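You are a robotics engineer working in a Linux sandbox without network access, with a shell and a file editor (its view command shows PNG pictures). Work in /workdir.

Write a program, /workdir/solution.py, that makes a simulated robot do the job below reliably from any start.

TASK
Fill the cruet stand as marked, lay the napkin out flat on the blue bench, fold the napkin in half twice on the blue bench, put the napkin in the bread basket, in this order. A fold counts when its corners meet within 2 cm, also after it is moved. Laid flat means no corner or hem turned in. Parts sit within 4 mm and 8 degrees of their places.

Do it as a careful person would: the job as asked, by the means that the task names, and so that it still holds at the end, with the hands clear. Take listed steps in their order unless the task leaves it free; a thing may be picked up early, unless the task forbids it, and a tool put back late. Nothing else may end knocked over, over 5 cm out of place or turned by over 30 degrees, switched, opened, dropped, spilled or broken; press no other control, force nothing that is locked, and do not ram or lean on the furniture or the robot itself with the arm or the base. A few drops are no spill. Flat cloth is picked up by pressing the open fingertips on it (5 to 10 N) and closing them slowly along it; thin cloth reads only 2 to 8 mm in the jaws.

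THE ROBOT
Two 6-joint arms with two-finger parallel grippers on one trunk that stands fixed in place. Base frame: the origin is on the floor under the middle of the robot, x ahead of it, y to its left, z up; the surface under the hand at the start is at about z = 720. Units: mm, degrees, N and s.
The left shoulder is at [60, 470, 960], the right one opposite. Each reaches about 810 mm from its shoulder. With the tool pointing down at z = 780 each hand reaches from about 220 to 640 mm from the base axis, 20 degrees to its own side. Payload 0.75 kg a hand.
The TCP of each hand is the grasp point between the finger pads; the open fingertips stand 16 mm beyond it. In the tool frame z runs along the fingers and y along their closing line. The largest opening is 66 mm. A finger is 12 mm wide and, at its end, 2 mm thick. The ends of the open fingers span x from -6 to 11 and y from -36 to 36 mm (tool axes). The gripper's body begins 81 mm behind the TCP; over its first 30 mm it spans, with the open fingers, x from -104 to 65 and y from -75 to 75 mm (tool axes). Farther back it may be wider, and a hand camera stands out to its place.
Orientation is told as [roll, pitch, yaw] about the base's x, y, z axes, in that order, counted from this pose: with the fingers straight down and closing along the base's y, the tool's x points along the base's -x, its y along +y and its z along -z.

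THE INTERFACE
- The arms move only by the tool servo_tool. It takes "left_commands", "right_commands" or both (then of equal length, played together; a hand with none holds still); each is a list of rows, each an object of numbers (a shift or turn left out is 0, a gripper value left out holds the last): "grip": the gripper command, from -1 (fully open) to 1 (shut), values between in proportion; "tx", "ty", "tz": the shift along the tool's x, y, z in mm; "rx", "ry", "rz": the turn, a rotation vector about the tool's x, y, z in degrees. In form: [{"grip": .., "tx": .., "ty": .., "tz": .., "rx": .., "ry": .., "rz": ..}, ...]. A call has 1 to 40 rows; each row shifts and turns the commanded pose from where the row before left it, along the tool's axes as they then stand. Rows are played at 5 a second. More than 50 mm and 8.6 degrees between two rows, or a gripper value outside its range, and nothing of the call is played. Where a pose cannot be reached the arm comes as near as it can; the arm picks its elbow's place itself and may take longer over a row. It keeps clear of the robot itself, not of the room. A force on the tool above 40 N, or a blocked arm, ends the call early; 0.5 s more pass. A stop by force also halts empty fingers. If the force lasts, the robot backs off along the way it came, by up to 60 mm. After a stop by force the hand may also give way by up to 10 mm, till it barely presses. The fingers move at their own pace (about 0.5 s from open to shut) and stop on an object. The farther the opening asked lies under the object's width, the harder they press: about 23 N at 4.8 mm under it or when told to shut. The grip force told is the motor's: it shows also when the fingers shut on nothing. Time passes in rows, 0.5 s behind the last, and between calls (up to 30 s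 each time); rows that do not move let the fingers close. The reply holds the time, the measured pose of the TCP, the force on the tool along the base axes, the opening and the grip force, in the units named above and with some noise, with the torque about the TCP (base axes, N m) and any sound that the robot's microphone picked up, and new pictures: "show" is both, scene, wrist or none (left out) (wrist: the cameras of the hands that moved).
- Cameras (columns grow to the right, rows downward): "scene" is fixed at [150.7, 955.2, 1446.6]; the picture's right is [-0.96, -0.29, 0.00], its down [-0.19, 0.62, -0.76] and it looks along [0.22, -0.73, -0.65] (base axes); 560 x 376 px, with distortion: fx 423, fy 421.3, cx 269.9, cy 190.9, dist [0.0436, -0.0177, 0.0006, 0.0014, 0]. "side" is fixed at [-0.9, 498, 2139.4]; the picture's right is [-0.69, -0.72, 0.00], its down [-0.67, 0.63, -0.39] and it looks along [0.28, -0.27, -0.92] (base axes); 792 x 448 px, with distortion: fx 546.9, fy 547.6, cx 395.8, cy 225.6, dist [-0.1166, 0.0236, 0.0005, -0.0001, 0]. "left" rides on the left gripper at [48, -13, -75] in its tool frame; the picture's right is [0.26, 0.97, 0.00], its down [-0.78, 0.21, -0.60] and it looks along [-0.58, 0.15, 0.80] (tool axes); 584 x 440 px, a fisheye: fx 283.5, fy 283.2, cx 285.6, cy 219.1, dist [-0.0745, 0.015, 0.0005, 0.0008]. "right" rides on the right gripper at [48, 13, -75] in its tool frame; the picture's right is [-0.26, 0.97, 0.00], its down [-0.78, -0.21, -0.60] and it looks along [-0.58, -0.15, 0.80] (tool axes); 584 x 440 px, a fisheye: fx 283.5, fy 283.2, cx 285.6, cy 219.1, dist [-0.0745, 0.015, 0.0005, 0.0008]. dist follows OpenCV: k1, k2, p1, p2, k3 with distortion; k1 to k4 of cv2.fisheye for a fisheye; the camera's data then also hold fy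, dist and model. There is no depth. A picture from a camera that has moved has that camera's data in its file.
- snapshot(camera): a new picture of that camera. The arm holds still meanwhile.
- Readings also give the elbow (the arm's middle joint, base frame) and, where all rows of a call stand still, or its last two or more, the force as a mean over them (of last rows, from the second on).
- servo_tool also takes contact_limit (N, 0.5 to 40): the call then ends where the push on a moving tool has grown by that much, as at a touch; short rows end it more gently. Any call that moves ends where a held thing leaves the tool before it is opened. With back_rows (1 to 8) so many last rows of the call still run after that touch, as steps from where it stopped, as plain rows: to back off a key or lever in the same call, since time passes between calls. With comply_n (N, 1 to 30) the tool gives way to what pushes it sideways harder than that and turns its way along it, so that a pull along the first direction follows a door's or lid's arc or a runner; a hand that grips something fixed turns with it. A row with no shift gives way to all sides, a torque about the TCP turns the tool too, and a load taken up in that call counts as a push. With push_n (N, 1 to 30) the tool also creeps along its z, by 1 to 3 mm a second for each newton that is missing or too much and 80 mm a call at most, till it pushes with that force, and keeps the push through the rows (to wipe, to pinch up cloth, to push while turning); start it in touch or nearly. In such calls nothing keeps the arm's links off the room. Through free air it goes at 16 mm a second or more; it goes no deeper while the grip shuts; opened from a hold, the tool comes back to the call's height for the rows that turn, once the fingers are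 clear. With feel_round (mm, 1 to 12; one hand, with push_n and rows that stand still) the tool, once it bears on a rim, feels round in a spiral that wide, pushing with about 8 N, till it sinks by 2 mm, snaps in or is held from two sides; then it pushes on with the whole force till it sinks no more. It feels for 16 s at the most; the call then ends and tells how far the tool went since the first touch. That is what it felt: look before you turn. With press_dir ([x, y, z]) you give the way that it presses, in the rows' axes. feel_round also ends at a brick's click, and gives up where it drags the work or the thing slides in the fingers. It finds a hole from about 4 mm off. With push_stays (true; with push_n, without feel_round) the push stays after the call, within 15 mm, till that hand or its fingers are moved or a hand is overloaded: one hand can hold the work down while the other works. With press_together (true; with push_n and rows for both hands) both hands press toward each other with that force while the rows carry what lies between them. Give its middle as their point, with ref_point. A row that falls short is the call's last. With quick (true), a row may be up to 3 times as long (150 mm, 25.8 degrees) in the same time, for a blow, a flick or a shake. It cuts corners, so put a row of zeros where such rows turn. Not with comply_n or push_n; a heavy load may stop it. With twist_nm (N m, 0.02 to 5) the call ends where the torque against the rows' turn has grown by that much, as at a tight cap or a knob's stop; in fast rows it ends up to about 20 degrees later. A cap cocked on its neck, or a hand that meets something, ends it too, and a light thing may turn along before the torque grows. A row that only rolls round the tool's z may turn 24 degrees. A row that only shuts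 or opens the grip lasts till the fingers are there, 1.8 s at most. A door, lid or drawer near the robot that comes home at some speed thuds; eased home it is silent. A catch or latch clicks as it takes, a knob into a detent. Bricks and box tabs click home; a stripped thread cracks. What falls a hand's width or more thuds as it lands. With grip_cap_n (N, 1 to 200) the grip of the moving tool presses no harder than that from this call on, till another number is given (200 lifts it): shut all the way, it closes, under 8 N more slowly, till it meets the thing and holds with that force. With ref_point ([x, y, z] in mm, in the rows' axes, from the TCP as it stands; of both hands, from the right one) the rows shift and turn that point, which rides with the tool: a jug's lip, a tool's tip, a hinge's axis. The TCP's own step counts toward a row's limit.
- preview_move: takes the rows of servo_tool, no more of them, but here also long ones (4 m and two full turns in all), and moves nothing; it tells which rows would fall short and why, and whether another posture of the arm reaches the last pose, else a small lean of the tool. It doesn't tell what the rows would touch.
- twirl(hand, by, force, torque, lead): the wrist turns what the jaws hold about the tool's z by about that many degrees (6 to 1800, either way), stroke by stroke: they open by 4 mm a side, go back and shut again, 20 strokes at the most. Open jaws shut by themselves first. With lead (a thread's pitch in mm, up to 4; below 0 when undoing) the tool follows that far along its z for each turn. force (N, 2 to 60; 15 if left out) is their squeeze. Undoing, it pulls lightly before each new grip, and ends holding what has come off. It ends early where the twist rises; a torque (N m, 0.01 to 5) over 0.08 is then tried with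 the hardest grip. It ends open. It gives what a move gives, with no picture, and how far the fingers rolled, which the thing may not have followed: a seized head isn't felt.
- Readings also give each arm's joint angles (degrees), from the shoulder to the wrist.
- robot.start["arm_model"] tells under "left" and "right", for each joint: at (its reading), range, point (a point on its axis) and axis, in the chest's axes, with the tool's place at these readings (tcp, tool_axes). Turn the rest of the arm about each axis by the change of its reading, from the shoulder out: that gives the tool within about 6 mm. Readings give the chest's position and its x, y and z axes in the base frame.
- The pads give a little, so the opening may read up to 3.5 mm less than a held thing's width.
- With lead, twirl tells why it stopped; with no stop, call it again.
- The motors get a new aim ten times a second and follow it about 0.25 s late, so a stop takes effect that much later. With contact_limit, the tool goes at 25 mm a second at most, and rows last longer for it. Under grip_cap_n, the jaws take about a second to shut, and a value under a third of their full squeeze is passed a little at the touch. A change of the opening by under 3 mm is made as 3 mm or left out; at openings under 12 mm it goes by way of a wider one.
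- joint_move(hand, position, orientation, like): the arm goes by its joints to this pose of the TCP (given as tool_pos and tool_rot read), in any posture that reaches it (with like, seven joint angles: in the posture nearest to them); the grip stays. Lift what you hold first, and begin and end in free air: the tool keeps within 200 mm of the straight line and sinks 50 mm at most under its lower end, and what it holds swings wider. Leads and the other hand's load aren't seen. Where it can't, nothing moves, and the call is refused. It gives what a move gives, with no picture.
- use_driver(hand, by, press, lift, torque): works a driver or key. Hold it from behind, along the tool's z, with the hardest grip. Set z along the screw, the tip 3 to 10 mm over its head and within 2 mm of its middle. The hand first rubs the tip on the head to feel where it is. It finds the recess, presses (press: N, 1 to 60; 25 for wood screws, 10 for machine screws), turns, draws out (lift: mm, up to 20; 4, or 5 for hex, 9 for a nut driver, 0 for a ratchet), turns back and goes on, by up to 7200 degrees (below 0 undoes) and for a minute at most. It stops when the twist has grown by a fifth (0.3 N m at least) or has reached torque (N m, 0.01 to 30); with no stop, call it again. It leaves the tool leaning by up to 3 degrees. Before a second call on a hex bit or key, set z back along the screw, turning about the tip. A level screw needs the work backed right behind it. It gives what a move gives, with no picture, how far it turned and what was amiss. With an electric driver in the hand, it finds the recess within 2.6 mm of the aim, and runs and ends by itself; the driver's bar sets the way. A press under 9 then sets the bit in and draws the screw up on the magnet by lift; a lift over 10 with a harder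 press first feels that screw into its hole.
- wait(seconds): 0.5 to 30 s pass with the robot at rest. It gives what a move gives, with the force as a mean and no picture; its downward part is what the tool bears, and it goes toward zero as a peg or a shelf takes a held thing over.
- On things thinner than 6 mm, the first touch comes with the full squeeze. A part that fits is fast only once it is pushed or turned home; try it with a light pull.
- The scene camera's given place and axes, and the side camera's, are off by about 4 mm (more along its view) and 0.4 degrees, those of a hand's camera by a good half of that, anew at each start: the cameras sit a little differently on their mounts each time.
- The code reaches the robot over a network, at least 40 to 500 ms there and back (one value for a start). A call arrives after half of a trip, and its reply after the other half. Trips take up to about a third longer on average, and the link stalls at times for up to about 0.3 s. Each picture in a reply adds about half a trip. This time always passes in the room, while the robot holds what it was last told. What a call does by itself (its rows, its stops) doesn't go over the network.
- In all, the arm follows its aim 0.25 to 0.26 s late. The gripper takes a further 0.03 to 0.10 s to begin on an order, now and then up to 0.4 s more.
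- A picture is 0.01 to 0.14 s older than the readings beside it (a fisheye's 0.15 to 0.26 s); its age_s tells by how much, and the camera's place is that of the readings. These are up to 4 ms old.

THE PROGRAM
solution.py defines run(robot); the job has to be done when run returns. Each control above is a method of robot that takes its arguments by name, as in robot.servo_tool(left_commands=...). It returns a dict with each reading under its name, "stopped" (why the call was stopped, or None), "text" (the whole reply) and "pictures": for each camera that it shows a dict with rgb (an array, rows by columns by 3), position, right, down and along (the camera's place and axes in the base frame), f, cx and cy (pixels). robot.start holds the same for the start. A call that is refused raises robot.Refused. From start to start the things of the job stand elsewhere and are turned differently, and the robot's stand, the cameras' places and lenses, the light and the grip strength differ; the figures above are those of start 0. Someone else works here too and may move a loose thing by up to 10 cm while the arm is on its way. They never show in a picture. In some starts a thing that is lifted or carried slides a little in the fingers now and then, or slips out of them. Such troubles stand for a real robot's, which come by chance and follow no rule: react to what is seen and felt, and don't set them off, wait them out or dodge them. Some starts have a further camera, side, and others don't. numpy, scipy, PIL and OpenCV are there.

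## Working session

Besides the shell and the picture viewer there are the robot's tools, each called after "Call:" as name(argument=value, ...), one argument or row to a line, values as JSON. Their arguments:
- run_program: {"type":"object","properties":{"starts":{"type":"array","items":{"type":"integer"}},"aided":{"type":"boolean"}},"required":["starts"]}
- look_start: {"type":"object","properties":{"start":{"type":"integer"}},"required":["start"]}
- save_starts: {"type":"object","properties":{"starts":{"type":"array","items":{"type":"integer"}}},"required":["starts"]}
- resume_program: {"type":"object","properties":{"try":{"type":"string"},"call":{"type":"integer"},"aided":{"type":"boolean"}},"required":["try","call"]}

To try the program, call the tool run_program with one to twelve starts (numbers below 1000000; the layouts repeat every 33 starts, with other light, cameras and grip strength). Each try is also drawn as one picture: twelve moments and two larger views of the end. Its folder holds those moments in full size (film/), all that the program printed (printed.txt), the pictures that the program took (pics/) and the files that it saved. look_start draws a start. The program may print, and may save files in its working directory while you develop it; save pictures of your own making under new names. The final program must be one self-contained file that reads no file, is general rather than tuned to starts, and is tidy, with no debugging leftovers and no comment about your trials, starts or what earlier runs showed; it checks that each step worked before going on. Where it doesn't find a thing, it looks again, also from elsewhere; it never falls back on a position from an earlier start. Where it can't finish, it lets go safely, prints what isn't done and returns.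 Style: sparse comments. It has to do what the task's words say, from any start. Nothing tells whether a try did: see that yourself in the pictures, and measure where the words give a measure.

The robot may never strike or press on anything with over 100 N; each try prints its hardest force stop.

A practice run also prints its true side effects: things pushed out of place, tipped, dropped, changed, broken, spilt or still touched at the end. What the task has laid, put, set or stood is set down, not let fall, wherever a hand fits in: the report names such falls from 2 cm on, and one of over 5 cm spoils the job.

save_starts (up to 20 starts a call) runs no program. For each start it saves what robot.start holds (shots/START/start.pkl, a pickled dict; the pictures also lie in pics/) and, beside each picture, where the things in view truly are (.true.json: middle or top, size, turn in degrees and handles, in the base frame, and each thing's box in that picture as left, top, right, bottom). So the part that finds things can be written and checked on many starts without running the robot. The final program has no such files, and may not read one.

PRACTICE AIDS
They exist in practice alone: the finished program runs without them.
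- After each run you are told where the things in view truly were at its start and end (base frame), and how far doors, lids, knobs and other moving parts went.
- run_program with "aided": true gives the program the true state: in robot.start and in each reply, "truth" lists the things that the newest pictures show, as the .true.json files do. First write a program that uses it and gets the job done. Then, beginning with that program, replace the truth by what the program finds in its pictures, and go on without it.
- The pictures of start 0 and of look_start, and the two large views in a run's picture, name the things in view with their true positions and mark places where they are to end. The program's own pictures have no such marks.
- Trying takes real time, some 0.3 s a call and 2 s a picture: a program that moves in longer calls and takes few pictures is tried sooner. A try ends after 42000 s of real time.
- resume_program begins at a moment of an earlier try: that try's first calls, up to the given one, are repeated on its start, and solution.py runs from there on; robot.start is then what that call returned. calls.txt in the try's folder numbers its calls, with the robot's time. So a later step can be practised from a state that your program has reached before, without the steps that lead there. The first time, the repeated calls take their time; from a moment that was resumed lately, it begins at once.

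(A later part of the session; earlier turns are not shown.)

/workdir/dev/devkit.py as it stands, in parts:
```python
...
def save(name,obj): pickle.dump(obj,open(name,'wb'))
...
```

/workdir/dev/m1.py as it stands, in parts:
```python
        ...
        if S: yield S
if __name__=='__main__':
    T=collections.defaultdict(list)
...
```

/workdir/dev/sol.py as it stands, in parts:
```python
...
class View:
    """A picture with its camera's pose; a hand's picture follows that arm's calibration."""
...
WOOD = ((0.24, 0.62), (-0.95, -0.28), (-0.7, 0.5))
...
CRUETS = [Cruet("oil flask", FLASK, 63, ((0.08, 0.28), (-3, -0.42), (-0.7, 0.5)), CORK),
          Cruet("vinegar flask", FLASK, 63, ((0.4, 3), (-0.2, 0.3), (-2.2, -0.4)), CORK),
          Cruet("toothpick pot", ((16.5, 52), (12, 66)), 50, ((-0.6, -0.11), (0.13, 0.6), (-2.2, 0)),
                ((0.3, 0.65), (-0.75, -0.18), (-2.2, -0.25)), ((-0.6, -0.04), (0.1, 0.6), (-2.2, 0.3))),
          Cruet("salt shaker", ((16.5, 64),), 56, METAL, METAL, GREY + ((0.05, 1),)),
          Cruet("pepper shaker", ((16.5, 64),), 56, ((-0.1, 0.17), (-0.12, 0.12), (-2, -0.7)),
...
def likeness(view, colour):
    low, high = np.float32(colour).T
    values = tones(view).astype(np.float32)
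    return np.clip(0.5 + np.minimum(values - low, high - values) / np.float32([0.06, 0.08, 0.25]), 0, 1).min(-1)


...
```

```bash
cd /workdir/dev; cat parts/55_fill.py
```

```text
# ---------------------------------------------------------------- filling the stand

PITCHES = (-20, -30, -10, -5, 0, -40, 10, -50, 20)
NEUTRAL = np.array([420, 400, 960, 0, 0, 0.0])


class Filler:
    def __init__(self, rig, survey, mover):
        self.rig, self.survey, self.mover, self.room, self.arm = rig, survey, mover, survey.room, rig.left
        self.held = self.foot = self.axis = self.bands = None  # the cruet in the hand, and how it sits there
        self.tried, self.relayed, self.doubted, self.regripped, self.failed, self.righted = [], [], [], [], [], []

    def search(self, views):
        room = self.room
        for shift in (None, 80, 0, 160):
            if shift is not None:
                views = [self.survey.find_stand()] + self.survey.sweep(shift) + self.survey.sweep(-60)
            for cruet in CRUETS:
                if cruet not in room.feet() and views:
                    self.locate(cruet, views, (170, room.stand[1] - 470), (800, room.stand[1] + 470), shift is not None)
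            if len(room.feet()) == len(CRUETS):
                return

    def locate(self, cruet, views, low, high, may_lie=True):
        room = self.room
        room.forget(cruet)
        foot, upright = spot(cruet, views, room, low, high), 0
        if foot is not None:
            room.loose[cruet], upright = foot, pose_scores(cruet, cruet.body, views, foot, UP)
        if may_lie:
            foot, axis, score = spot_lying(cruet, views, room, low, high)
            print("locate", cruet.name, len(views), "upright %.2f lying %.2f" % (upright, score), foot, round(heading(axis)))  # dev
            if score > max(0.35, upright):
                room.loose[cruet], room.lying[cruet] = foot, axis

    def load(self, pose):
        axes = tool_axes(pose[3:])
        return np.vstack(self.held.rings(pose[:3] + axes @ self.foot, axes @ self.axis))

    def clear(self, poses, width, margin):
        return all(in_reach(self.arm, pose, 2) and self.room.clearance(self.arm, pose, width) > margin
                   and (not self.held or self.room.gap(self.load(pose)).min() > margin) for pose in poses)

    def glide(self, goal, width=None, speed=170):
        """Up, across and down, as low as the things on the way allow."""
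        arm = self.arm
        for level in range(int(max(arm.goal[2], goal[2])), 1040, 20) or [max(arm.goal[2], goal[2])]:
            ends = [within_reach(arm, raised(pose, max(0, level - pose[2])), 3) for pose in (arm.goal, goal)]
            steps = int(max(norm(ends[1][:3] - ends[0][:3]) / 25, norm(ends[1][3:] - ends[0][3:]) / 10)) + 2
            if self.clear(np.linspace(*ends, steps), max(arm.width, width or 0), 16):
                break
        self.go(ends[:1], 120)
        self.go([ends[1], goal], speed, width)

    def go(self, route, speed, width=None, **options):
        stopped = self.rig.move({self.arm: route}, speed, width and {self.arm: grip_for(width)}, **options)
        if self.held and self.arm.width < 2 * self.held.radius - 8:
            self.held = None
            for cruet in CRUETS:
                self.room.forget(cruet)
            raise Mishap("a cruet slipped out of the hand")
        if stopped:
            raise Mishap("the left arm was stopped on its way: " + stopped)

    def best_turn(self, pose, pivot, width, rises, without=(), enough=7):
        """The pose turned about the upright so that it has the most room, and that room."""
        arm, best = self.arm, (-99, pose)
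        radial = heading(pose[:2] - arm.shoulder[:2])
        for yaw in sorted(range(-160, 161, 10), key=abs):
            turned = np.r_[(pose[:3] - pivot) @ about_z(radial + yaw - pose[5]).T + pivot, pose[3:5], radial + yaw]
            if best[0] < enough and in_reach(arm, [turned, raised(turned, 70)], 5):
                room = 99
                for rise in rises:
                    if room > best[0]:
                        room = min(room, self.room.clearance(arm, raised(turned, rise), width, without))
                best = max(best, (room, turned), key=lambda entry: entry[0])
        return best

    def grasp_at(self, cruet, foot, pitch):
        return self.best_turn(np.r_[foot + (cruet.wall - 1) * UP, 0, pitch, 0], foot, opening(cruet), (0, 25, 55))

    def release_at(self, cruet, pose, foot):
        return self.best_turn(pose, foot, 2 * cruet.radius + 8, (2, 25, 55), (cruet,), 7 + 6 * self.failed.count(cruet))

    def plan(self, cruet, target):
        """The grasp that leaves the most room both where the cruet stands and at the target, and that room."""
        best = (-99, None)
        for pitch in np.roll(PITCHES, -self.failed.count(cruet)):
            room, grasp = self.grasp_at(cruet, self.room.loose[cruet], pitch) if best[0] < 6 else (-99, None)
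            if room > best[0]:
                pose = np.r_[target + (cruet.wall - 1) * UP, 0, pitch, 0]
                room = min(room, self.release_at(cruet, pose, target)[0])
                best = max(best, (room, grasp), key=lambda entry: entry[0])
        return best

    def look_at(self, foot, yaw):
        for distance, slant in itertools.product(range(250, 451, 25), (26, 34, 42, 50)):
            pose = viewpoint(self.arm, foot + 30 * UP, yaw, slant, distance)
            if in_reach(self.arm, pose, 6) and self.clear([pose], 66, 25):
                self.glide(pose, 66, 220)
                return self.rig.look(self.arm)
        return self.survey.see(self.arm, self.survey.overview(self.arm, foot))

    def check(self, cruet, yaw):
        """Looks at a cruet and its neighbours from near by; returns the picture if they are where they were thought."""
        room = self.room
        known, same = room.loose[cruet], True
        for turned in (35, -35):
            view = self.look_at(known, yaw + turned)
            found = confirm(cruet, view, room, known)
            if found is not None:
                break
        print("check", cruet.name, None if found is None else found - known)
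        for other, foot in list(room.loose.items()):
            near = other is not cruet and other not in room.lying and norm(foot - known) < 200
            if near and shows(view, room, other) and self.doubted.count(other) < 2:
                feet = at_height(Grid(foot[:2] - 9, foot[:2] + 10, 3).points, BENCH_Z)
                if upright_scores(other, [view], feet).max() < 0.07 and confirm(other, view, room, foot) is None:
                    print("doubt", other.name)
                    self.doubted.append(other)
                    room.forget(other)
                    same = False
        if found is None:
            room.forget(cruet)
            return None
        room.loose[cruet] = found
        return view if same else None

    def refit(self, cruet, views, foot, way):
        """The best fit from several first guesses along a line, or None."""
        foot, share = max((fit_cruet(cruet, views, foot + shift * way, (8, 6, 4, 3)) for shift in (0, -4, 4, -9, 9)),
                          key=lambda fit: fit[1] - 0.012 * norm(fit[0] - foot))
        return foot if share > 0.55 else None

    def pick(self, cruet, grasp):
        rig, arm, room = self.rig, self.arm, self.room
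        planned = room.loose[cruet]
        view = self.check(cruet, grasp[5])
        if view is None:
            return False
        way, above = at_height(toward(grasp[5]), 0), cruet.height - cruet.wall + 28
        self.glide(raised(grasp + np.r_[room.loose[cruet] - planned, 0, 0, 0], above), opening(cruet))
        rig.settle([arm], 2, 2)
        close = rig.look(arm)
        known = room.forget(cruet)
        foot = self.refit(cruet, [view, close], known, way)
        print("hover", None if foot is None else foot - known, fit_cruet(cruet, [close], known)[1])
        self.debug("hover", close)
        if foot is None or fit_cruet(cruet, [close], foot)[1] < 0.3:
            return False
        grasp = grasp + np.r_[foot - planned, 0, 0, 0]
        self.go([raised(grasp, above - 10), grasp], 70)
        rig.settle([arm], 1.5, 3)
        rig.set_grip({arm: 1}, 5)
        print("width", arm.width, arm.pose() - grasp)
        if not -5 < arm.width - 2 * cruet.radius < 2:
            self.let_go(66, 90)
            return False
        view = rig.look(arm)
        position, axes = view.tool
        foot = at_height(foot - axes[:, 1] * (axes[:, 1] @ (foot - position)), BENCH_Z)
        fitted = self.refit(cruet, [view], foot, way)
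        print("held", None if fitted is None else (fitted - foot) @ way)
        foot = foot if fitted is None else foot + way * (way @ (fitted - foot))
        self.held, self.foot, self.axis = cruet, axes.T @ (foot - position), axes.T @ UP
        self.bands = bands(cruet, view, foot, UP)
        self.debug("grasp", view)
        self.go([raised(arm.goal, 15)], 50)
        return True

    def has_slid(self, view):
        """Follows a small slide of the held cruet; tells of a larger one."""
        position, axes = view.tool
        shift, agreement = band_shift(self.bands, bands(self.held, view, position + axes @ self.foot, axes @ self.axis))
        print("slide", shift, round(agreement, 2))
        if agreement > 0.4 and abs(shift) <= 5:
            self.foot = self.foot - shift * self.axis * (abs(shift) > 1)
            return False
        self.regripped.append(self.held)
        return self.regripped.count(self.held) <= 2

    def let_go(self, width, rise):
        self.held = None
        self.rig.set_grip({self.arm: grip_for(width)}, 4)
        self.go([within_reach(self.arm, raised(self.arm.goal, rise), 2)], 70)

    def over(self, foot, pose):
        """The pose, shifted so that the held cruet's foot is at a place."""
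        return np.r_[foot - tool_axes(pose[3:]) @ self.foot, pose[3:]]

    def aim(self, view):
        """Where the hand's camera sees the middle of the well, or None."""
        self.debug("aim", view)
        hidden = self.room.hidden(view, 4)
        for rings in self.load(self.arm.pose()).reshape(-1, 24, 3):
            paint_hull(hidden, view, rings + 2.5 * unit(rings - rings.mean(0)))
        sighting = Sighting(view, self.room.stand, hidden, (12, 8, 5, 3, 2, 2))
        print("aim", sighting.count, round(sighting.share, 2))
        if not sighting.sure(30):
            return None
        ray = view.axes @ sighting.axes.T @ (self.held.well - sighting.position)
        depth = STAND_TOP - view.position[2]
        print("   well", view.position + ray - on_stand(self.room.stand, self.held.well))
        return view.position + ray * np.clip(ray[2], depth - 2.5, depth + 2.5) / ray[2]

    def sink(self, goal):
        """Lowers the held cruet; returns whether it got there without bearing on anything."""
        self.go([goal], 25, pressing=True)
        print("down", self.arm.pose() - goal)
        return self.arm.pose()[2] < goal[2] + 2.5

    def insert(self):
        """Lowers the held cruet into its well; returns whether it got to the bottom."""
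        rig, arm, cruet = self.rig, self.arm, self.held
        seat = self.room.seat(cruet)
        room, pose = self.release_at(cruet, self.over(seat, arm.goal), seat)
        print("place", round(room, 1), pose)
        if room < -1:
            return False
        self.glide(raised(pose, 42), speed=150)
        rig.settle([arm], 1.5, 2)
        view = rig.look(arm)
        well = None if self.has_slid(view) else self.aim(view)
        for nudge in ([0, 0], [-2, 0], [2, 0]) if well is not None else ():
            self.go([self.over(well + 5 * UP, pose)], 50)
            for _ in range(2):
                rig.settle([arm], 0.6, 4)
                seen = self.aim(rig.look(arm))
                well = well if seen is None else seen
                mouth = well + about_z(pose[5])[:, :2] @ nudge
                print("off", (arm.pose() - self.over(mouth, pose))[:3])
                if norm((arm.pose() - self.over(mouth, pose))[:2]) < 0.8:
                    break
                self.go([self.over(mouth + 5 * UP, pose)], 50)
            goal = self.over(mouth - 6 * UP, pose)
            if self.sink(goal) and self.sink(raised(goal, 7 - STAND_TOP + WELL_FLOOR)):
                self.let_go(2 * cruet.radius + 9, cruet.height - cruet.wall + 30)
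                return True
        self.go([raised(arm.goal, pose[2] + 48 - arm.goal[2])], 50)
        return False

    def free_spot(self):
        """A place on the bench with room all round, in easy reach."""
        feet = at_height(Grid((300, 100), (560, 640), 20).points, BENCH_Z).reshape(-1, 3)
        feet = feet[feet[:, 1] > self.room.basket[1] + 490]
        feet = feet[feet[:, 1] < self.room.basket[1] + 760]
        costs = 0.15 * np.abs(norm(feet - self.arm.shoulder) - 480) - np.minimum(self.room.gap(feet + 10 * UP), 120)
        return feet[np.argmin(costs)]

    def lower(self, pose):
        """Lowers the held cruet till it bears on the bench, and lets go."""
        cruet = self.held
        self.rig.settle([self.arm], 1.5, 2)
        for height in range(24, -17, -5):
            self.go([raised(pose, height)], 30, pressing=True)
            if self.arm.pose()[2] > pose[2] + height + 4.5:
                break
        print("set down at", height)
        self.let_go(opening(cruet), cruet.height - cruet.wall + 30)

    def set_down(self):
        cruet, foot = self.held, self.free_spot()
        pose = self.release_at(cruet, self.over(foot, self.arm.goal), foot)[1]
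        self.glide(raised(pose, 30), speed=150)
        self.lower(pose)
        self.room.loose[cruet] = foot

    def swing(self, goal, width=None):
        """Up, across by the joints, and down: the way for a hand that leans far over."""
        arm, best = self.arm, (-99, None)
        for rise in range(0, 241, 40):
            level = min(arm.goal[2], goal[2]) + rise
            ends = [within_reach(arm, raised(pose, max(0, level - pose[2])), 4) for pose in (arm.goal, goal)]
            first, last = (arm.posture(pose)[0] for pose in ends)
            poses = [arm.pose(q) for q in np.linspace(first, last, int(norm(last - first) / 4) + 2)]
            gaps = [self.room.clearance(arm, pose, 66) for pose in poses[::2]]
            gaps += [tip_of(pose)[2] - BENCH_Z for pose in poses]
            for points in map(self.load, poses if self.held else ()):
                gaps += [self.room.gap(points).min(), points[:, 2].min() - BENCH_Z]
            best = max(best, (min(gaps), poses), key=lambda entry: entry[0])
            if best[0] > 18:
                break
        print("swing", rise, round(best[0]), len(best[1]))  # dev
        self.go(best[1][:1], 120)
        self.go(best[1][1:] + [goal], 200, width)

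    def across(self, cruet, foot, axis, lean):
        """The grasps across a lying cruet, leaning toward its cap, with the room they have."""
        middle = at_height(foot + (cruet.wall - 8) * axis, BENCH_Z + max(cruet.radius, 23))
        radial = heading(middle - self.arm.shoulder)
        for sign in (1, -1):
            pose = np.r_[middle, 0, sign * lean, radial + wrap(heading(sign * axis) - radial)]
            poses = [raised(pose, rise) for rise in (0, 25, 55)]
            if in_reach(self.arm, poses, 4):
                yield min(self.room.clearance(self.arm, pose, opening(cruet)) for pose in poses), pose

    def plan_lift(self, cruet):
        """A grasp and a release that stand a lying cruet up, or else lay it where that can be done."""
        room, place, plans = self.room, self.free_spot(), []
        radial = heading(place - self.arm.shoulder)
        for lean in (45, 40, 35, 20, 0, -20, -35):
            for space, grasp in self.across(cruet, room.loose[cruet], room.lying[cruet], lean):
                if lean > 30:
                    pose = np.r_[place + (cruet.wall - 8) * UP, 0, grasp[4] - 90 * np.sign(grasp[4]), 0]
                    releases = [self.release_at(cruet, pose, place)]
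                else:
                    axes = at_height(toward(radial + np.array([100, -100])).T, 0)
                    facing = np.sign(toward(grasp[5]) @ room.lying[cruet][:2])
                    releases = [entry for axis in axes for entry in self.across(cruet, place - 40 * axis, axis, lean)
                                if np.sign(toward(entry[1][5]) @ axis[:2]) == facing]
                plans += [(min(space, spare, 5) - 3 * (lean < 30), grasp, release, lean > 30)
                          for spare, release in releases]
        return max(plans, key=lambda plan: plan[0], default=(-99,))

    def roll(self, cruet):
        """Rolls a lying cruet toward the open bench, with the shut fingertips behind it or else on its top."""
        arm, room, radius, axis = self.arm, self.room, cruet.radius, self.room.lying[cruet]
        middle = room.loose[cruet] + cruet.wall / 2 * axis
        worth = lambda point: min(room.gap(point, (cruet,)), 50) - 0.15 * abs(norm(point - arm.shoulder) - 500)
        way = max(np.cross(UP, axis), np.cross(axis, UP), key=lambda way: worth(middle + 50 * way))
        radial = heading(middle - arm.shoulder)
        yaw = radial + wrap(2 * (heading(axis) - radial)) / 2
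        for on_top, lean, flip in itertools.product((False, True), (0, 12, -12, 24, -24, 36, -36), (0, 180)):
            behind = radius / 2 if on_top else (radius + 11) / toward(lean)[0]
            tip = middle - behind * way + on_top * (radius - 7) * UP
            turned = radial + wrap(yaw + flip - radial)
            pose = tipped(tip, turn(lean * np.cross(UP, way)) @ tool_axes([0, 0, turned]), turned)
            end = pose + np.r_[(radius + 14 if on_top else 65) * way, 0, 0, 0]
            route = [raised(pose, 55), pose, end, raised(end, 55)]
            if in_reach(arm, route, 4) and min(room.clearance(arm, pose, 2, (cruet,)) for pose in route) > 2:
                print("roll", cruet.name, on_top, lean, way)  # dev
                self.swing(route[0], 2)
                self.go([raised(pose, 30)], 70)
                self.rig.settle([arm], 1.5, 3)
                self.go(route[1:3], 25, pressing=True)
                self.go(route[3:], 70)
                room.loose[cruet] = room.loose[cruet] + (15 if on_top else 55) * way
                self.swing(NEUTRAL)
                return

    def stand_up(self, cruet):
        rig, arm, room = self.rig, self.arm, self.room
        self.righted.append(cruet)
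        middle = at_height(room.loose[cruet] + cruet.height / 2 * room.lying[cruet], BENCH_Z)
        views = [self.look_at(middle, heading(middle - arm.shoulder) + turned) for turned in (55, -55)]
        self.locate(cruet, views, middle[:2] - 90, middle[:2] + 90)
        if cruet not in room.lying:
            return
        space, *plan = self.plan_lift(cruet)
        print("lift", cruet.name, round(space, 1), plan)  # dev
        if space < -2:
            self.roll(cruet)
            return
        grasp, release, upright = plan
        self.swing(raised(grasp, 55), opening(cruet))
        self.go([raised(grasp, 25)], 70)
        rig.settle([arm], 1.5, 3)
        self.go([grasp], 40)
        rig.settle([arm], 1.5, 3)
        rig.set_grip({arm: 1}, 5)
        print("width", arm.width, arm.pose() - grasp)  # dev
        position, axes = arm.frame()
        axis, foot = room.lying[cruet], room.forget(cruet)
        if -5 < arm.width - 2 * cruet.radius < 2:
            self.held, self.foot, self.axis = cruet, axes.T @ (foot - position) * [1, 0, 1], axes.T @ axis
            self.go([raised(grasp, 40)], 50)
            self.swing(raised(release, 30))
            self.lower(release)
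            axes = tool_axes(release[3:])
            room.loose[cruet] = at_height(release[:3] + axes @ self.foot, BENCH_Z + cruet.radius * (not upright))
            if not upright:
                room.lying[cruet] = unit(at_height(axes @ self.axis, 0))
        else:
            self.let_go(66, 60)
        self.swing(NEUTRAL)

    def make_way(self):
        """Draws the stand out from under the robot's deck, where that leaves the hand no room."""
        lack = max(min(270 + 10 * self.failed.count(cruet), 300) - self.room.seat(cruet)[0]
                   for cruet in CRUETS if cruet not in self.room.seated)
        step = self.mover.free_step(np.array([max(lack, 0), 0]))
        if step[0] > 8:
            self.mover.slide_stand(step)

    def next_move(self):
        """The cruet to take next, its grasp, and whether it can go straight to its well."""
        room, plans = self.room, []
        for cruet in sorted(CRUETS, key=lambda cruet: self.tried.count(cruet) // 3):
            if cruet in room.loose and cruet not in room.lying and self.tried.count(cruet) < 9:
                space, grasp = self.plan(cruet, room.seat(cruet))
                print("plan", cruet.name, round(space, 1), grasp)
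                if space > 3.5:
                    return cruet, grasp, True
                spare, other = self.plan(cruet, self.free_spot())
                if spare > 3.5 and norm(room.loose[cruet] - self.free_spot()) > 60 and cruet not in self.relayed:
                    return cruet, other, False
                plans += [(space, cruet, grasp)] if space > -1 else []
        return (*max(plans, key=lambda plan: plan[0])[1:], True) if plans else (None, None, False)

    def recover(self):
        """Frees the hand after a move that went wrong."""
        if self.held:
            self.go([within_reach(self.arm, raised(self.arm.goal, 30), 2)], 50)
            self.set_down()
        else:
            self.let_go(min(66, self.arm.width + 40), 40)

    def move_cruet(self, cruet, grasp, direct):
        self.tried.append(cruet)
        if self.pick(cruet, grasp):
            if direct and self.insert():
                self.room.seated.append(cruet)
            else:
                (self.failed if direct else self.relayed).append(cruet)
                self.set_down()
                self.survey.find_stand()

    def inspect(self):
        """Strikes off the cruets whose wells are seen to be empty."""
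        view, room = self.survey.find_stand(), self.room
        for cruet in CRUETS:
            shoulder = view.project(room.seat(cruet) + (cruet.wall - 10) * UP + 0.75 * cruet.radius * circle(24))
            wood = np.minimum(likeness(view, WOOD), 1 - likeness(view, cruet.lit))
            print("inspect", cruet.name, sample(wood, shoulder).mean().round(2))  # dev
            if sample(wood, shoulder).mean() > 0.65:
                room.seated.remove(cruet)

    def fill(self, views):
        room, searches = self.room, 0
        self.search(views)
        for _ in range(45):
            try:
                if len(room.feet()) < len(CRUETS):
                    self.search([])
                self.make_way()
                fallen = min(room.lying, key=self.righted.count, default=None)
                cruet, *plan = [None] if fallen and self.righted.count(fallen) < 2 else self.next_move()
                if cruet:
                    self.move_cruet(cruet, *plan)
                elif fallen and self.righted.count(fallen) < 10:
                    self.stand_up(fallen)
                elif searches < 3:
                    room.doubtful, searches = {cruet: room.forget(cruet) for cruet in list(room.loose)}, searches + 1
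                else:
                    break
                if len(room.seated) == len(CRUETS):
                    self.inspect()
            except Mishap as mishap:
                print("mishap", mishap)
                self.recover()
            if len(room.seated) == len(CRUETS):
                return
        raise Unfinished("not in the cruet stand: " + ", ".join(c.name for c in CRUETS if c not in room.seated))


def opening(cruet):
    return min(66, 2 * cruet.radius + 18)


def shows(view, room, cruet):
    """Whether nothing known hides the cruet in this picture."""
    pixels = view.project(np.vstack(cruet.rings(room.loose[cruet], more=8)))
    return sample(room.hidden(view, but=cruet), pixels, 1).max() == 0
```

```bash
cd /workdir/dev; cat parts/40_things.py; ls ../runs/161_start89/pics | grep png | tr '\n' ' '; ls ../runs/161_start85/pics | grep png | tr '\n' ' '
```

```text
# ---------------------------------------------------------------- seeing the cruets, the ledge and the basket

# Colours are ranges of log(red / green), log(blue / green) and log(green), counted from the bench's colour.
BLUE = ((-0.09, 0.09), (-0.07, 0.1), (-0.9, 0.5))
WOOD = ((0.24, 0.62), (-0.95, -0.28), (-0.7, 0.5))
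CORK = ((0.26, 0.45), (-0.62, -0.33), (-0.15, 0.5))
METAL = ((0.12, 0.28), (-0.26, -0.09), (-0.45, 0.6))
GREY = ((0.11, 0.37), (-0.36, -0.08))
FLASK = ((24.5, 72), (20.5, 82), (15.5, 90), (11.5, 126))


class Cruet:
    """steps: radii and the heights they reach to; wall: how high its outside is a plain cylinder.

    body and top are its colours; lit is the body's colour where that faces upward.
    """

    def __init__(self, name, steps, wall, body, top, lit=None):
        self.name, self.steps, self.wall, self.body, self.top, self.lit = name, steps, wall, body, top, lit or body
        self.radius, self.height = steps[0][0], steps[-1][1]
        self.taper = [(64, 25), (93, 10)] if self.height > 100 else [(57, 17), (64, 12), (70, 4)]
        self.well = np.r_[WELLS[name][:2], 0]

    def radii(self, heights):
        return np.interp(heights, *zip(*[(0, self.radius)] + self.taper))

    def rings(self, foot, axis=UP, more=0):
        """Points on two rings around each step."""
        across = unit(np.cross(axis, [0.6, 0.0, -0.8]))
        ring = circle(12) @ [across, np.cross(axis, across), axis]
        bottoms = [0] + [top for _, top in self.steps]
        return np.array([np.vstack([foot + (radius + more) * ring + z * axis for z in (bottom - more, top + more)])
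                         for (radius, top), bottom in zip(self.steps, bottoms)])


CRUETS = [Cruet("oil flask", FLASK, 63, ((0.08, 0.28), (-3, -0.42), (-0.7, 0.5)), CORK),
          Cruet("vinegar flask", FLASK, 63, ((0.4, 3), (-0.2, 0.3), (-2.2, -0.4)), CORK),
          Cruet("toothpick pot", ((16.5, 52), (12, 66)), 50, ((-0.6, -0.11), (0.13, 0.6), (-2.2, 0)),
                ((0.3, 0.65), (-0.75, -0.18), (-2.2, -0.25)), ((-0.6, -0.04), (0.1, 0.6), (-2.2, 0.3))),
          Cruet("salt shaker", ((16.5, 64),), 56, METAL, METAL, GREY + ((0.05, 1),)),
          Cruet("pepper shaker", ((16.5, 64),), 56, ((-0.1, 0.17), (-0.12, 0.12), (-2, -0.7)),
                METAL, GREY + ((-2, -0.3),))]


def tones(view):
    if not hasattr(view, "tones"):
        logs = np.log(smooth(view, 0.6) + 12)
        pixels = view.project(at_height(Grid((220, -500), (700, 700), 10).points, BENCH_Z))
        values = sample(logs, pixels)[sample(blind(view), pixels, 1) == 0]
        values = values[values[:, 1] > 4]
        blueness = values[:, 2] - values[:, 0]
        blue = values[blueness > np.clip(np.percentile(np.r_[blueness, 1], 75) - 0.08, 0, 0.2)]
        red, green, blue = np.moveaxis(logs - (np.median(blue, 0) if len(blue) else [4.95, 5.1, 5.25]), -1, 0)
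        view.tones = np.stack([red - green, blue - green, green], -1).astype(np.float16)
    return view.tones


def likeness(view, colour):
    low, high = np.float32(colour).T
    values = tones(view).astype(np.float32)
    return np.clip(0.5 + np.minimum(values - low, high - values) / np.float32([0.06, 0.08, 0.25]), 0, 1).min(-1)


def upright_scores(cruet, views, feet):
    """How well the colours in the pictures agree with the cruet standing at each of these places."""
    radius, total, count = cruet.radius, 0, 0
    for view in views:
        near = unit(at_height(view.position - feet, 0))
        side = np.cross(UP, near)
        body = [feet + radius * (0.8 * near + a * side) + z * cruet.wall * UP for z in (0.15, 0.7) for a in (-0.6, 0.6)]
        around = [feet + (radius + 7) * way + z * UP for way, z in ((side, 25), (-side, 25), (near, 0))]
        top = [feet + 5 * way + (cruet.height - 1) * UP for way in (side, -side)]
        pixels = view.project(np.array(body + around + top))
        shown = sample(blind(view), pixels, 1).max(0) == 0
        own, cap = sample(likeness(view, cruet.body), pixels[:7]), sample(likeness(view, cruet.top), pixels[7:])
        weight = shown * np.minimum(1, (450 / norm(view.position - feet)) ** 2)
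        total += weight * (own[:4].mean(0) - own[4:].mean(0)) * (0.3 + 0.7 * cap.mean(0))
        count += weight
    return total / (count + 0.1 * np.sqrt(len(views)))


def spot(cruet, views, room, low, high, step=5.0):
    """Where the cruet stands on the bench, or None."""
    feet = at_height(Grid(low, high, step).points, BENCH_Z)
    scores = upright_scores(cruet, views, feet)
    scores *= ((room.before_ledge(feet) > cruet.radius - 8) & (feet[..., 0] > room.front)
               & (from_block(feet, room.stand, STAND_HALF, STAND_TOP) > cruet.radius - 8))
    scores[norm(feet - room.doubtful.get(cruet, 0)) < 40] *= 0.5
    best, found = 0.06, None
    for _ in range(3):
        cell = np.unravel_index(np.argmax(scores), scores.shape)
        if scores[cell] > 0.1:
            near = sorted(views, key=lambda view: norm(view.position - feet[cell]))[:7]
            foot, share = fit_cruet(cruet, near, feet[cell])
            if share > 0.5 and scores[cell] * share ** 2 > best:
                best, found = scores[cell] * share ** 2, foot
        scores[norm(feet - feet[cell]) < 30] = 0
    return found


def confirm(cruet, view, room, known):
    """Where the cruet stands, if its colours or its outline show near its known place."""
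    found = spot(cruet, [view], room, known[:2] - 12, known[:2] + 13, 3)
    if found is None:
        foot, share = fit_cruet(cruet, [view], known)
        return foot if share > 0.75 and norm(foot - known) < 7 else None
    return found


def fit_cruet(cruet, views, foot, reaches=(6, 4, 3, 2)):
    """Fits an upright cruet's place and seeming radius to its outline; also tells what share of that was found."""
    images, masks = [smooth(view, 0.6) for view in views], [blind(view, 3) for view in views]
    heights = np.linspace(3, cruet.wall - 12, 14)
    fit, share = np.zeros(3), 0
    shifted = lambda points, normals, x: points + np.r_[x[:2], 0] + x[2] * normals
    for reach in reaches:
        edges, shown = [], 0
        for view, image, mask in zip(views, images, masks):
            eye = (view.position - foot - fit)[:2]
            graze = np.degrees(np.arccos(min(cruet.radius / norm(eye), 0.9)))
            ways = np.r_[[-graze] * 14, [graze] * 14, np.linspace(-graze, graze, 16)]
            normals = at_height(toward(heading(eye) + ways).T, 0)
            points = foot + cruet.radius * normals + np.r_[heights, heights, np.zeros(16)][:, None] * UP
            wall = (np.arange(len(ways)) < 28)[:, None]
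            pixels, across = edge_normals(view, shifted(points, normals, fit),
                                          np.where(wall, UP, np.cross(UP, normals)),
                                          np.where(wall, normals, normals - UP))
            found, step = nearest_edges(image, pixels, across, reach, norm)
            free = sample(mask, pixels, 1) == 0
            good, shown = free & (step > 4), shown + free.sum()
            edges.append((view, points[good], normals[good], found[good], across[good]))
        if sum(len(edge[1]) for edge in edges) < 12:
            return foot, 0

        def misfit(x):
            return np.concatenate([np.sum((view.project(shifted(points, normals, x)) - found) * across, 1)
                                   for view, points, normals, found, across in edges] + [x / [6, 6, 2]])

        result = least_squares(misfit, fit, loss="cauchy", f_scale=reach / 4, max_nfev=12)
        fit, share = result.x, (np.abs(result.fun[:-3]) < max(1, reach / 2)).sum() / max(shown, 24)
    return foot + np.r_[fit[:2], 0], share


def pose_scores(cruet, colour, views, feet, axes):
    """For any feet and axes: whether the pictures show the colour on the body and not around it, and a cap."""
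    heights = np.linspace(4, cruet.height - 18, 5)
    levels, total, count = list(zip(heights, cruet.radii(heights))), 0, 0
    for view in views:
        eye = unit(view.position - feet)
        side, slant = unit(np.cross(axes, eye)), np.abs(np.sum(eye * axes, -1, keepdims=True))
        near, ahead = np.cross(side, axes), np.cross(eye, side)
        at = lambda z, radius, a: feet + z * axes + radius * (a * side + np.sqrt(1 - a * a) * near)
        body = [at(z, radius, a) for z, radius in levels for a in (-0.75, 0, 0.75)]
        around = [at(z, radius + 4, a) for z, radius in levels[::2] for a in (-1, 1)]
        around += [feet - (cruet.radius * slant + 4) * ahead + a * side for a in (-8, 0, 8)]
        cap = [at(cruet.height - z, 10, a) for z in (4, 9) for a in (-0.5, 0.5)]
        pixels = view.project(np.array(body + around + cap + [feet + cruet.height * axes + (10 * slant + 8) * ahead]))
        own, tone = sample(likeness(view, colour), pixels[:24]), sample(tones(view).astype(np.float32), pixels)
        unlike = lambda other, scale: np.minimum(norm((tone[24:28] - other) / scale), 1)
        capped = np.minimum(unlike(np.median(tone[:15], 0), [0.2, 0.25, 0.5]), unlike(tone[28], [0.2, 0.25, 1.5]))
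        capped = np.mean(capped * (0.5 + 0.5 * sample(likeness(view, cruet.top[:2] + ((-3, 3),)), pixels[24:28])), 0)
        weight = (sample(blind(view), pixels, 1).max(0) == 0) * np.minimum(1, (400 / norm(view.position - feet)) ** 2)
        total += weight * np.maximum(own[:15].mean(0) - own[15:].mean(0), 0) * (0.2 + 0.8 * capped)
        count += weight
    return total / (count + 0.1 * np.sqrt(len(views)))


def spot_lying(cruet, views, room, low, high):
    """The foot and the axis of the cruet where it seems to lie on its side, and how well that fits."""
    grid = Grid(low, high, 5.0)
    middles = at_height(grid.points, BENCH_Z + cruet.radius)
    likely = from_above(views, grid, BENCH_Z + cruet.radius, cruet.lit)[0]
    likely = (cv2.blur(likely, (5, 5)) - cv2.blur(likely, (21, 21))) * (
        (room.before_ledge(middles) > 8) & (middles[..., 0] > room.front + 10)
        & (from_block(middles, room.stand, STAND_HALF, STAND_TOP) > 8))
    middles = middles.reshape(-1, 3)[np.argsort(-likely.ravel())[:300]]
    headings = np.arange(0, 360, 15.0)
    for _ in range(2):
        axes = at_height(toward(headings).T, 0)
        scores = pose_scores(cruet, cruet.lit, views, middles[:, None] - cruet.wall / 2 * axes, axes)
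        place, way = np.unravel_index(np.argmax(scores), scores.shape)
        weights = np.maximum(scores - 0.93 * scores.max(), 0) + 1e-12
        weights *= (norm(middles - middles[place]) < 12)[:, None] * (axes @ axes[way] > 0.9)
        middle, axis = weights.sum(1) @ middles / weights.sum(), unit(weights.sum(0) @ axes)
        middles = middle + at_height(Grid((-9, -9), (9.1, 9.1), 1.5).points, 0).reshape(-1, 3)
        headings = heading(axis) + np.r_[-15:16:3, 165:196:3]
    return middle - cruet.wall / 2 * axis, axis, scores.max()


def bands(cruet, view, foot, axis):
    """How the colour changes up the near side of a cruet, each half millimetre."""
    heights = np.arange(cruet.wall - 25, cruet.height - 5 + 10 * (cruet.height < 100), 0.5)
    radii = cruet.radii(heights)
    near = unit(np.cross(axis, np.cross(view.position - foot, axis)))
    ways = np.array([turn(angle * axis) @ near for angle in range(-40, 41, 4)])
    points = foot + heights[:, None, None] * axis + radii[:, None, None] * ways
    colours = sample(np.log(smooth(view, 1.0) + 20), view.project(points))
    return np.median(colours[2:] - colours[:-2], 1)


def band_shift(before, after):
    """By how many millimetres the bands have moved, and how well they then agree."""
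    part = lambda bands, k: unit(bands[max(0, k):len(bands) + min(0, k)].ravel())
    agree = [part(before, k) @ part(after, -k) for k in range(-24, 25)]
    return np.argmax(agree) / 2 - 12, max(agree)


def from_above(views, grid, z, colour):
    """How like a colour each cell of a level looks, averaged over the pictures that show it, and their number."""
    total = count = 0
    for view in views:
        pixels = view.project(at_height(grid.points, z))
        shown = sample(blind(view), pixels, 1) == 0
        total, count = total + shown * sample(likeness(view, colour), pixels), count + shown
    return (total / np.maximum(count, 1)).astype(np.float32), count


def find_ledge(views):
    """Where the blue top ends, as x at y = 0 and its slope along y."""
    grid = Grid((560, -400), (860, 600), 2.0)
    blue, count = from_above(views, grid, BENCH_Z, BLUE)
    best = (0, None)
    for slope, x in itertools.product(np.linspace(-0.04, 0.04, 9), np.arange(600, 830, 2.0)):
        ys = grid.points[0, ::4, 1]
        points = np.stack([x + slope * ys + np.array([[-5], [5]]), [ys, ys]], -1)
        near, far = grid.read(blue, points) * (grid.read(np.float32(count > 0), points).min(0) == 1)
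        best = max(best, ((near - far).sum(), (x, slope)), key=lambda entry: entry[0])
    return best[1] if best[0] > 20 else None


def find_basket(views, around):
    """The basket's [x, y, yaw], from its rim."""
    grid = Grid(around - 330, around + 330, 2.0)
    wood, count = from_above(views, grid, BASKET_RIM - 3, WOOD)
    seen, best = np.float32(count > 0), (0.8, None)
    for yaw in np.arange(-44, 45, 2.0):
        local = np.abs((np.stack(np.indices((185, 185)), -1) - 92) * 2.0 @ about_z(yaw)[:2, :2]) - (BASKET_HALF - 40)
        beyond = outside(local[..., 0], local[..., 1]) - 40
        rim, outer = np.float32((beyond < 0) & (beyond > -12)), np.float32((beyond > 0) & (beyond < 12))
        mean = lambda weight: (cv2.matchTemplate(wood, weight, cv2.TM_CCORR)
                               / np.maximum(cv2.matchTemplate(seen, weight, cv2.TM_CCORR), 0.6 * weight.sum()))
        score = 1.5 * (mean(rim) - mean(outer))
        cell = np.unravel_index(np.argmax(score), score.shape)
        best = max(best, (score[cell], np.r_[grid.point(np.array(cell) + 92), yaw]), key=lambda entry: entry[0])
    return best[1]
000_left.png 000_right.png 000_scene.png 000_side.png 005_left.png 009_left.png 012_left.png 016_left.png 020_left.png 024_left.png 027_left.png 031_left.png 036_right.png 040_right.png 043_right.png 047_right.png 050_right.png 054_right.png 059_left.png 063_left.png 066_left.png 070_left.png 073_left.png 077_right.png 080_right.png 084_right.png 000_left.png 000_right.png 000_scene.png 000_side.png 005_left.png 009_left.png 012_left.png 016_left.png 020_left.png 024_left.png 027_left.png 031_left.png 037_right.png 040_right.png 044_right.png 048_right.png 051_right.png 055_right.png 060_left.png 064_left.png 067_left.png 071_left.png 074_left.png 078_right.png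 084_left.png 089_left.png 094_left.png 1002_left.png 1005_left.png 1008_left.png 1011_left.png 1014_left.png 1017_left.png 103_left.png 106_left.png 110_left.png 113_left.png 117_left.png 120_left.png 123_left.png 127_left.png 130_left.png 135_left.png 140_left.png 174_left.png 179_left.png 185_left.png 193_left.png 200_left.png 207_left.png 216_left.png 222_left.png 226_left.png 234_left.png 237_left.png 240_left.png 243_left.png 246_left.png 250_left.png 253_left.png 256_left.png 259_left.png 264_left.png 268_left.png 271_left.png 274_left.png 278_left.png 281_left.png 284_left.png 287_left.png 290_left.png 293_left.png 297_left.png 301_left.png 305_left.png 310_left.png 315_left.png 318_left.png 321_left.png 324_left.png 328_left.png 331_left.png 334_left.png 337_left.png 340_left.png 343_left.png 348_left.png 354_left.png 360_left.png 368_left.png 371_left.png 374_left.png 377_left.png 380_left.png 383_left.png 386_left.png 390_left.png 393_left.png 397_left.png 401_left.png 416_left.png 421_left.png 424_left.png 427_left.png 430_left.png 433_left.png 436_left.png 439_left.png 442_left.png 446_left.png 449_left.png 453_left.png 457_left.png 488_left.png 493_left.png 496_left.png 499_left.png 502_left.png 505_left.png 508_left.png 511_left.png 514_left.png 518_left.png 521_left.png 525_left.png 531_left.png 538_left.png 546_left.png 551_left.png 559_left.png 564_left.png 569_left.png 577_left.png 583_left.png 589_left.png 597_left.png 601_left.png 604_left.png 608_left.png 611_left.png 614_left.png 617_left.png 620_left.png 623_left.png 626_left.png 629_left.png 633_left.png 638_left.png 646_left.png 653_left.png 663_left.png 666_left.png 669_left.png 672_left.png 676_left.png 679_left.png 682_left.png 685_left.png 688_left.png 692_left.png 696_left.png 699_left.png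 702_left.png 705_left.png 708_left.png 712_left.png 715_left.png 718_left.png 721_left.png 724_left.png 728_left.png 733_left.png 736_left.png 739_left.png 742_left.png 745_left.png 748_left.png 751_left.png 755_left.png 758_left.png 761_left.png 765_left.png 769_left.png 772_left.png 775_left.png 778_left.png 781_left.png 784_left.png 787_left.png 790_left.png 793_left.png 796_left.png 801_left.png 807_left.png 810_left.png 813_left.png 816_left.png 819_left.png 822_left.png 825_left.png 828_left.png 831_left.png 834_left.png 838_left.png 844_left.png 847_left.png 850_left.png 853_left.png 856_left.png 859_left.png 862_left.png 865_left.png 868_left.png 871_left.png 875_left.png 879_left.png 909_left.png 913_left.png 921_left.png 928_left.png 931_left.png 938_left.png 941_left.png 944_left.png 947_left.png 950_left.png 953_left.png 956_left.png 959_left.png 962_left.png 965_left.png 968_left.png 971_left.png 975_left.png 978_left.png 981_left.png 984_left.png 987_left.png 990_left.png 993_left.png 996_left.png 999_left.png 
```

```bash
cd /workdir/dev; for s in 81 82 83 84 86 87 88 90; do echo "== $s"; awk '/ stow$/{p=1} p&&/clamp|pic/{printf "%s %s %s %s %s| ",$1,$2,$3,$4,$5} /JUDGE|mishap/{if(p)print $2;p=0}' ../runs/161_start$s/out.txt; done
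cat > q1.py <<'E'
import sol,json,glob
from sol import *
from PIL import Image
def load(r,n):
    p='../runs/161_start%s/pics/%s'%(r,n); j=json.load(open(p+'.json')); j['rgb']=np.array(Image.open(p+'.png').convert('RGB')); return View(j)
sol.blind=lambda v,*a:np.zeros(v.rgb.shape[:2],np.uint8)
if __name__=='__main__':
    g=lambda a:np.repeat((a*255).astype(np.uint8)[...,None],3,2)
    V=[load(89,n+'_right') for n in('077','080','084')]; W=[load(85,n+'_left') for n in('975','978','981')]
    im=np.vstack([np.hstack([v.rgb for v in V]),np.hstack([g(likeness(v,WOOD)) for v in V]),np.hstack([v.rgb for v in W]),np.hstack([g(likeness(v,CRUETS[1].body)) for v in W])])
    Image.fromarray(im).save('o.png',compress_level=1)
E
timeout 20 python3 -W ignore q1.py; grep -n "def blind" -A14 sol.py
```

```text
== 81
1558 clamp 0.0  | 1569 pic8 0.261 [171. 166.| 1595 clamp 1.9  | 1606 pic9 0.244 [176. 163.| 1633 clamp 7.8  | 1644 pic10 0.262 [176. 166.| 1670 clamp 2.7  | 1687 pic11 0.256 [168. 165.| JUDGE
== 82
1054 clamp 2.5  | 1072 pic12 0.257 [168. 169.| JUDGE
== 83
1597 clamp 2.6  | 1614 pic25 0.252 [171. 170.| JUDGE
== 84
876 clamp 0.0  | 887 pic7 0.258 [168. 168.| 913 clamp 0.0  | 924 pic8 0.258 [168. 168.| 949 clamp 0.0  | 960 pic9 0.258 [167. 168.| 986 clamp 0.0  | 997 pic10 0.257 [168. 168.| 1021 clamp 0.0  | 1032 pic11 0.257 [167. 168.| mishap
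1579 clamp 2.5  | 1595 pic22 0.253 [167. 167.| JUDGE
== 86
993 clamp 2.9  | 1009 pic8 0.253 [171. 166.| JUDGE
== 87
2259 clamp 8.3  | 2271 pic34 0.262 [182. 166.| 2297 clamp 8.6  | 2309 pic35 0.261 [182. 166.| 2339 clamp 7.6  | 2351 pic36 0.262 [181. 166.| 2378 clamp 7.9  | 2390 pic37 0.261 [181. 166.| 2417 clamp 8.6  | 2429 pic38 0.261 [181. 166.| mishap
5720 clamp 2.9  | 5737 pic111 0.257 [171. 166.| JUDGE
== 88
965 clamp 2.5  | 980 pic10 0.257 [171. 164.| JUDGE
1585 clamp 2.7  | 1600 pic22 0.256 [170. 167.| JUDGE
== 90
844 clamp 0.0  | 855 pic9 0.262 [167. 167.| 880 clamp 0.0  | 891 pic10 0.261 [167. 168.| 918 clamp 0.0  | 929 pic11 0.260 [167. 166.| 954 clamp 0.0  | 965 pic12 0.262 [167. 168.| 992 clamp 0.0  | 1003 pic13 0.259 [166. 166.| mishap
3190 clamp 0.0  | 3202 pic57 0.262 [169. 168.| 3228 clamp 0.0  | 3239 pic58 0.262 [170. 167.| 3266 clamp 0.0  | 3277 pic59 0.261 [170. 167.| 3304 clamp 0.0  | 3315 pic60 0.260 [169. 168.| 3342 clamp 0.0  | 3353 pic61 0.260 [169. 167.| mishap
428:def blind(view, margin=6):
429-    """Where a picture shows the hand's own fingers, or nothing."""
430-    mask = np.zeros(view.rgb.shape[:2], np.uint8)
431-    if view.arm:
432-        position, axes = view.tool
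433-        for sign in (1, -1):
434-            sections = finger_outline(view.width, sign)
435-            for a, b in zip(sections, sections[1:]):
436-                steps = np.linspace(a, b, 4)
437-                for k in range(3):
438-                    paint_hull(mask, view, steps[k:k + 2].reshape(-1, 3) @ axes.T + position)
439-        mask[norm(np.stack(np.indices(mask.shape)[::-1], -1) - view.middle) > view.focal[0]] = 1
440-        mask[int(view.middle[1] + 0.62 * view.focal[1]):] = 1
441-        mask = cv2.dilate(mask, disc(margin))
442-    mask[:2] = mask[-2:] = mask[:, :2] = mask[:, -2:] = 1
```

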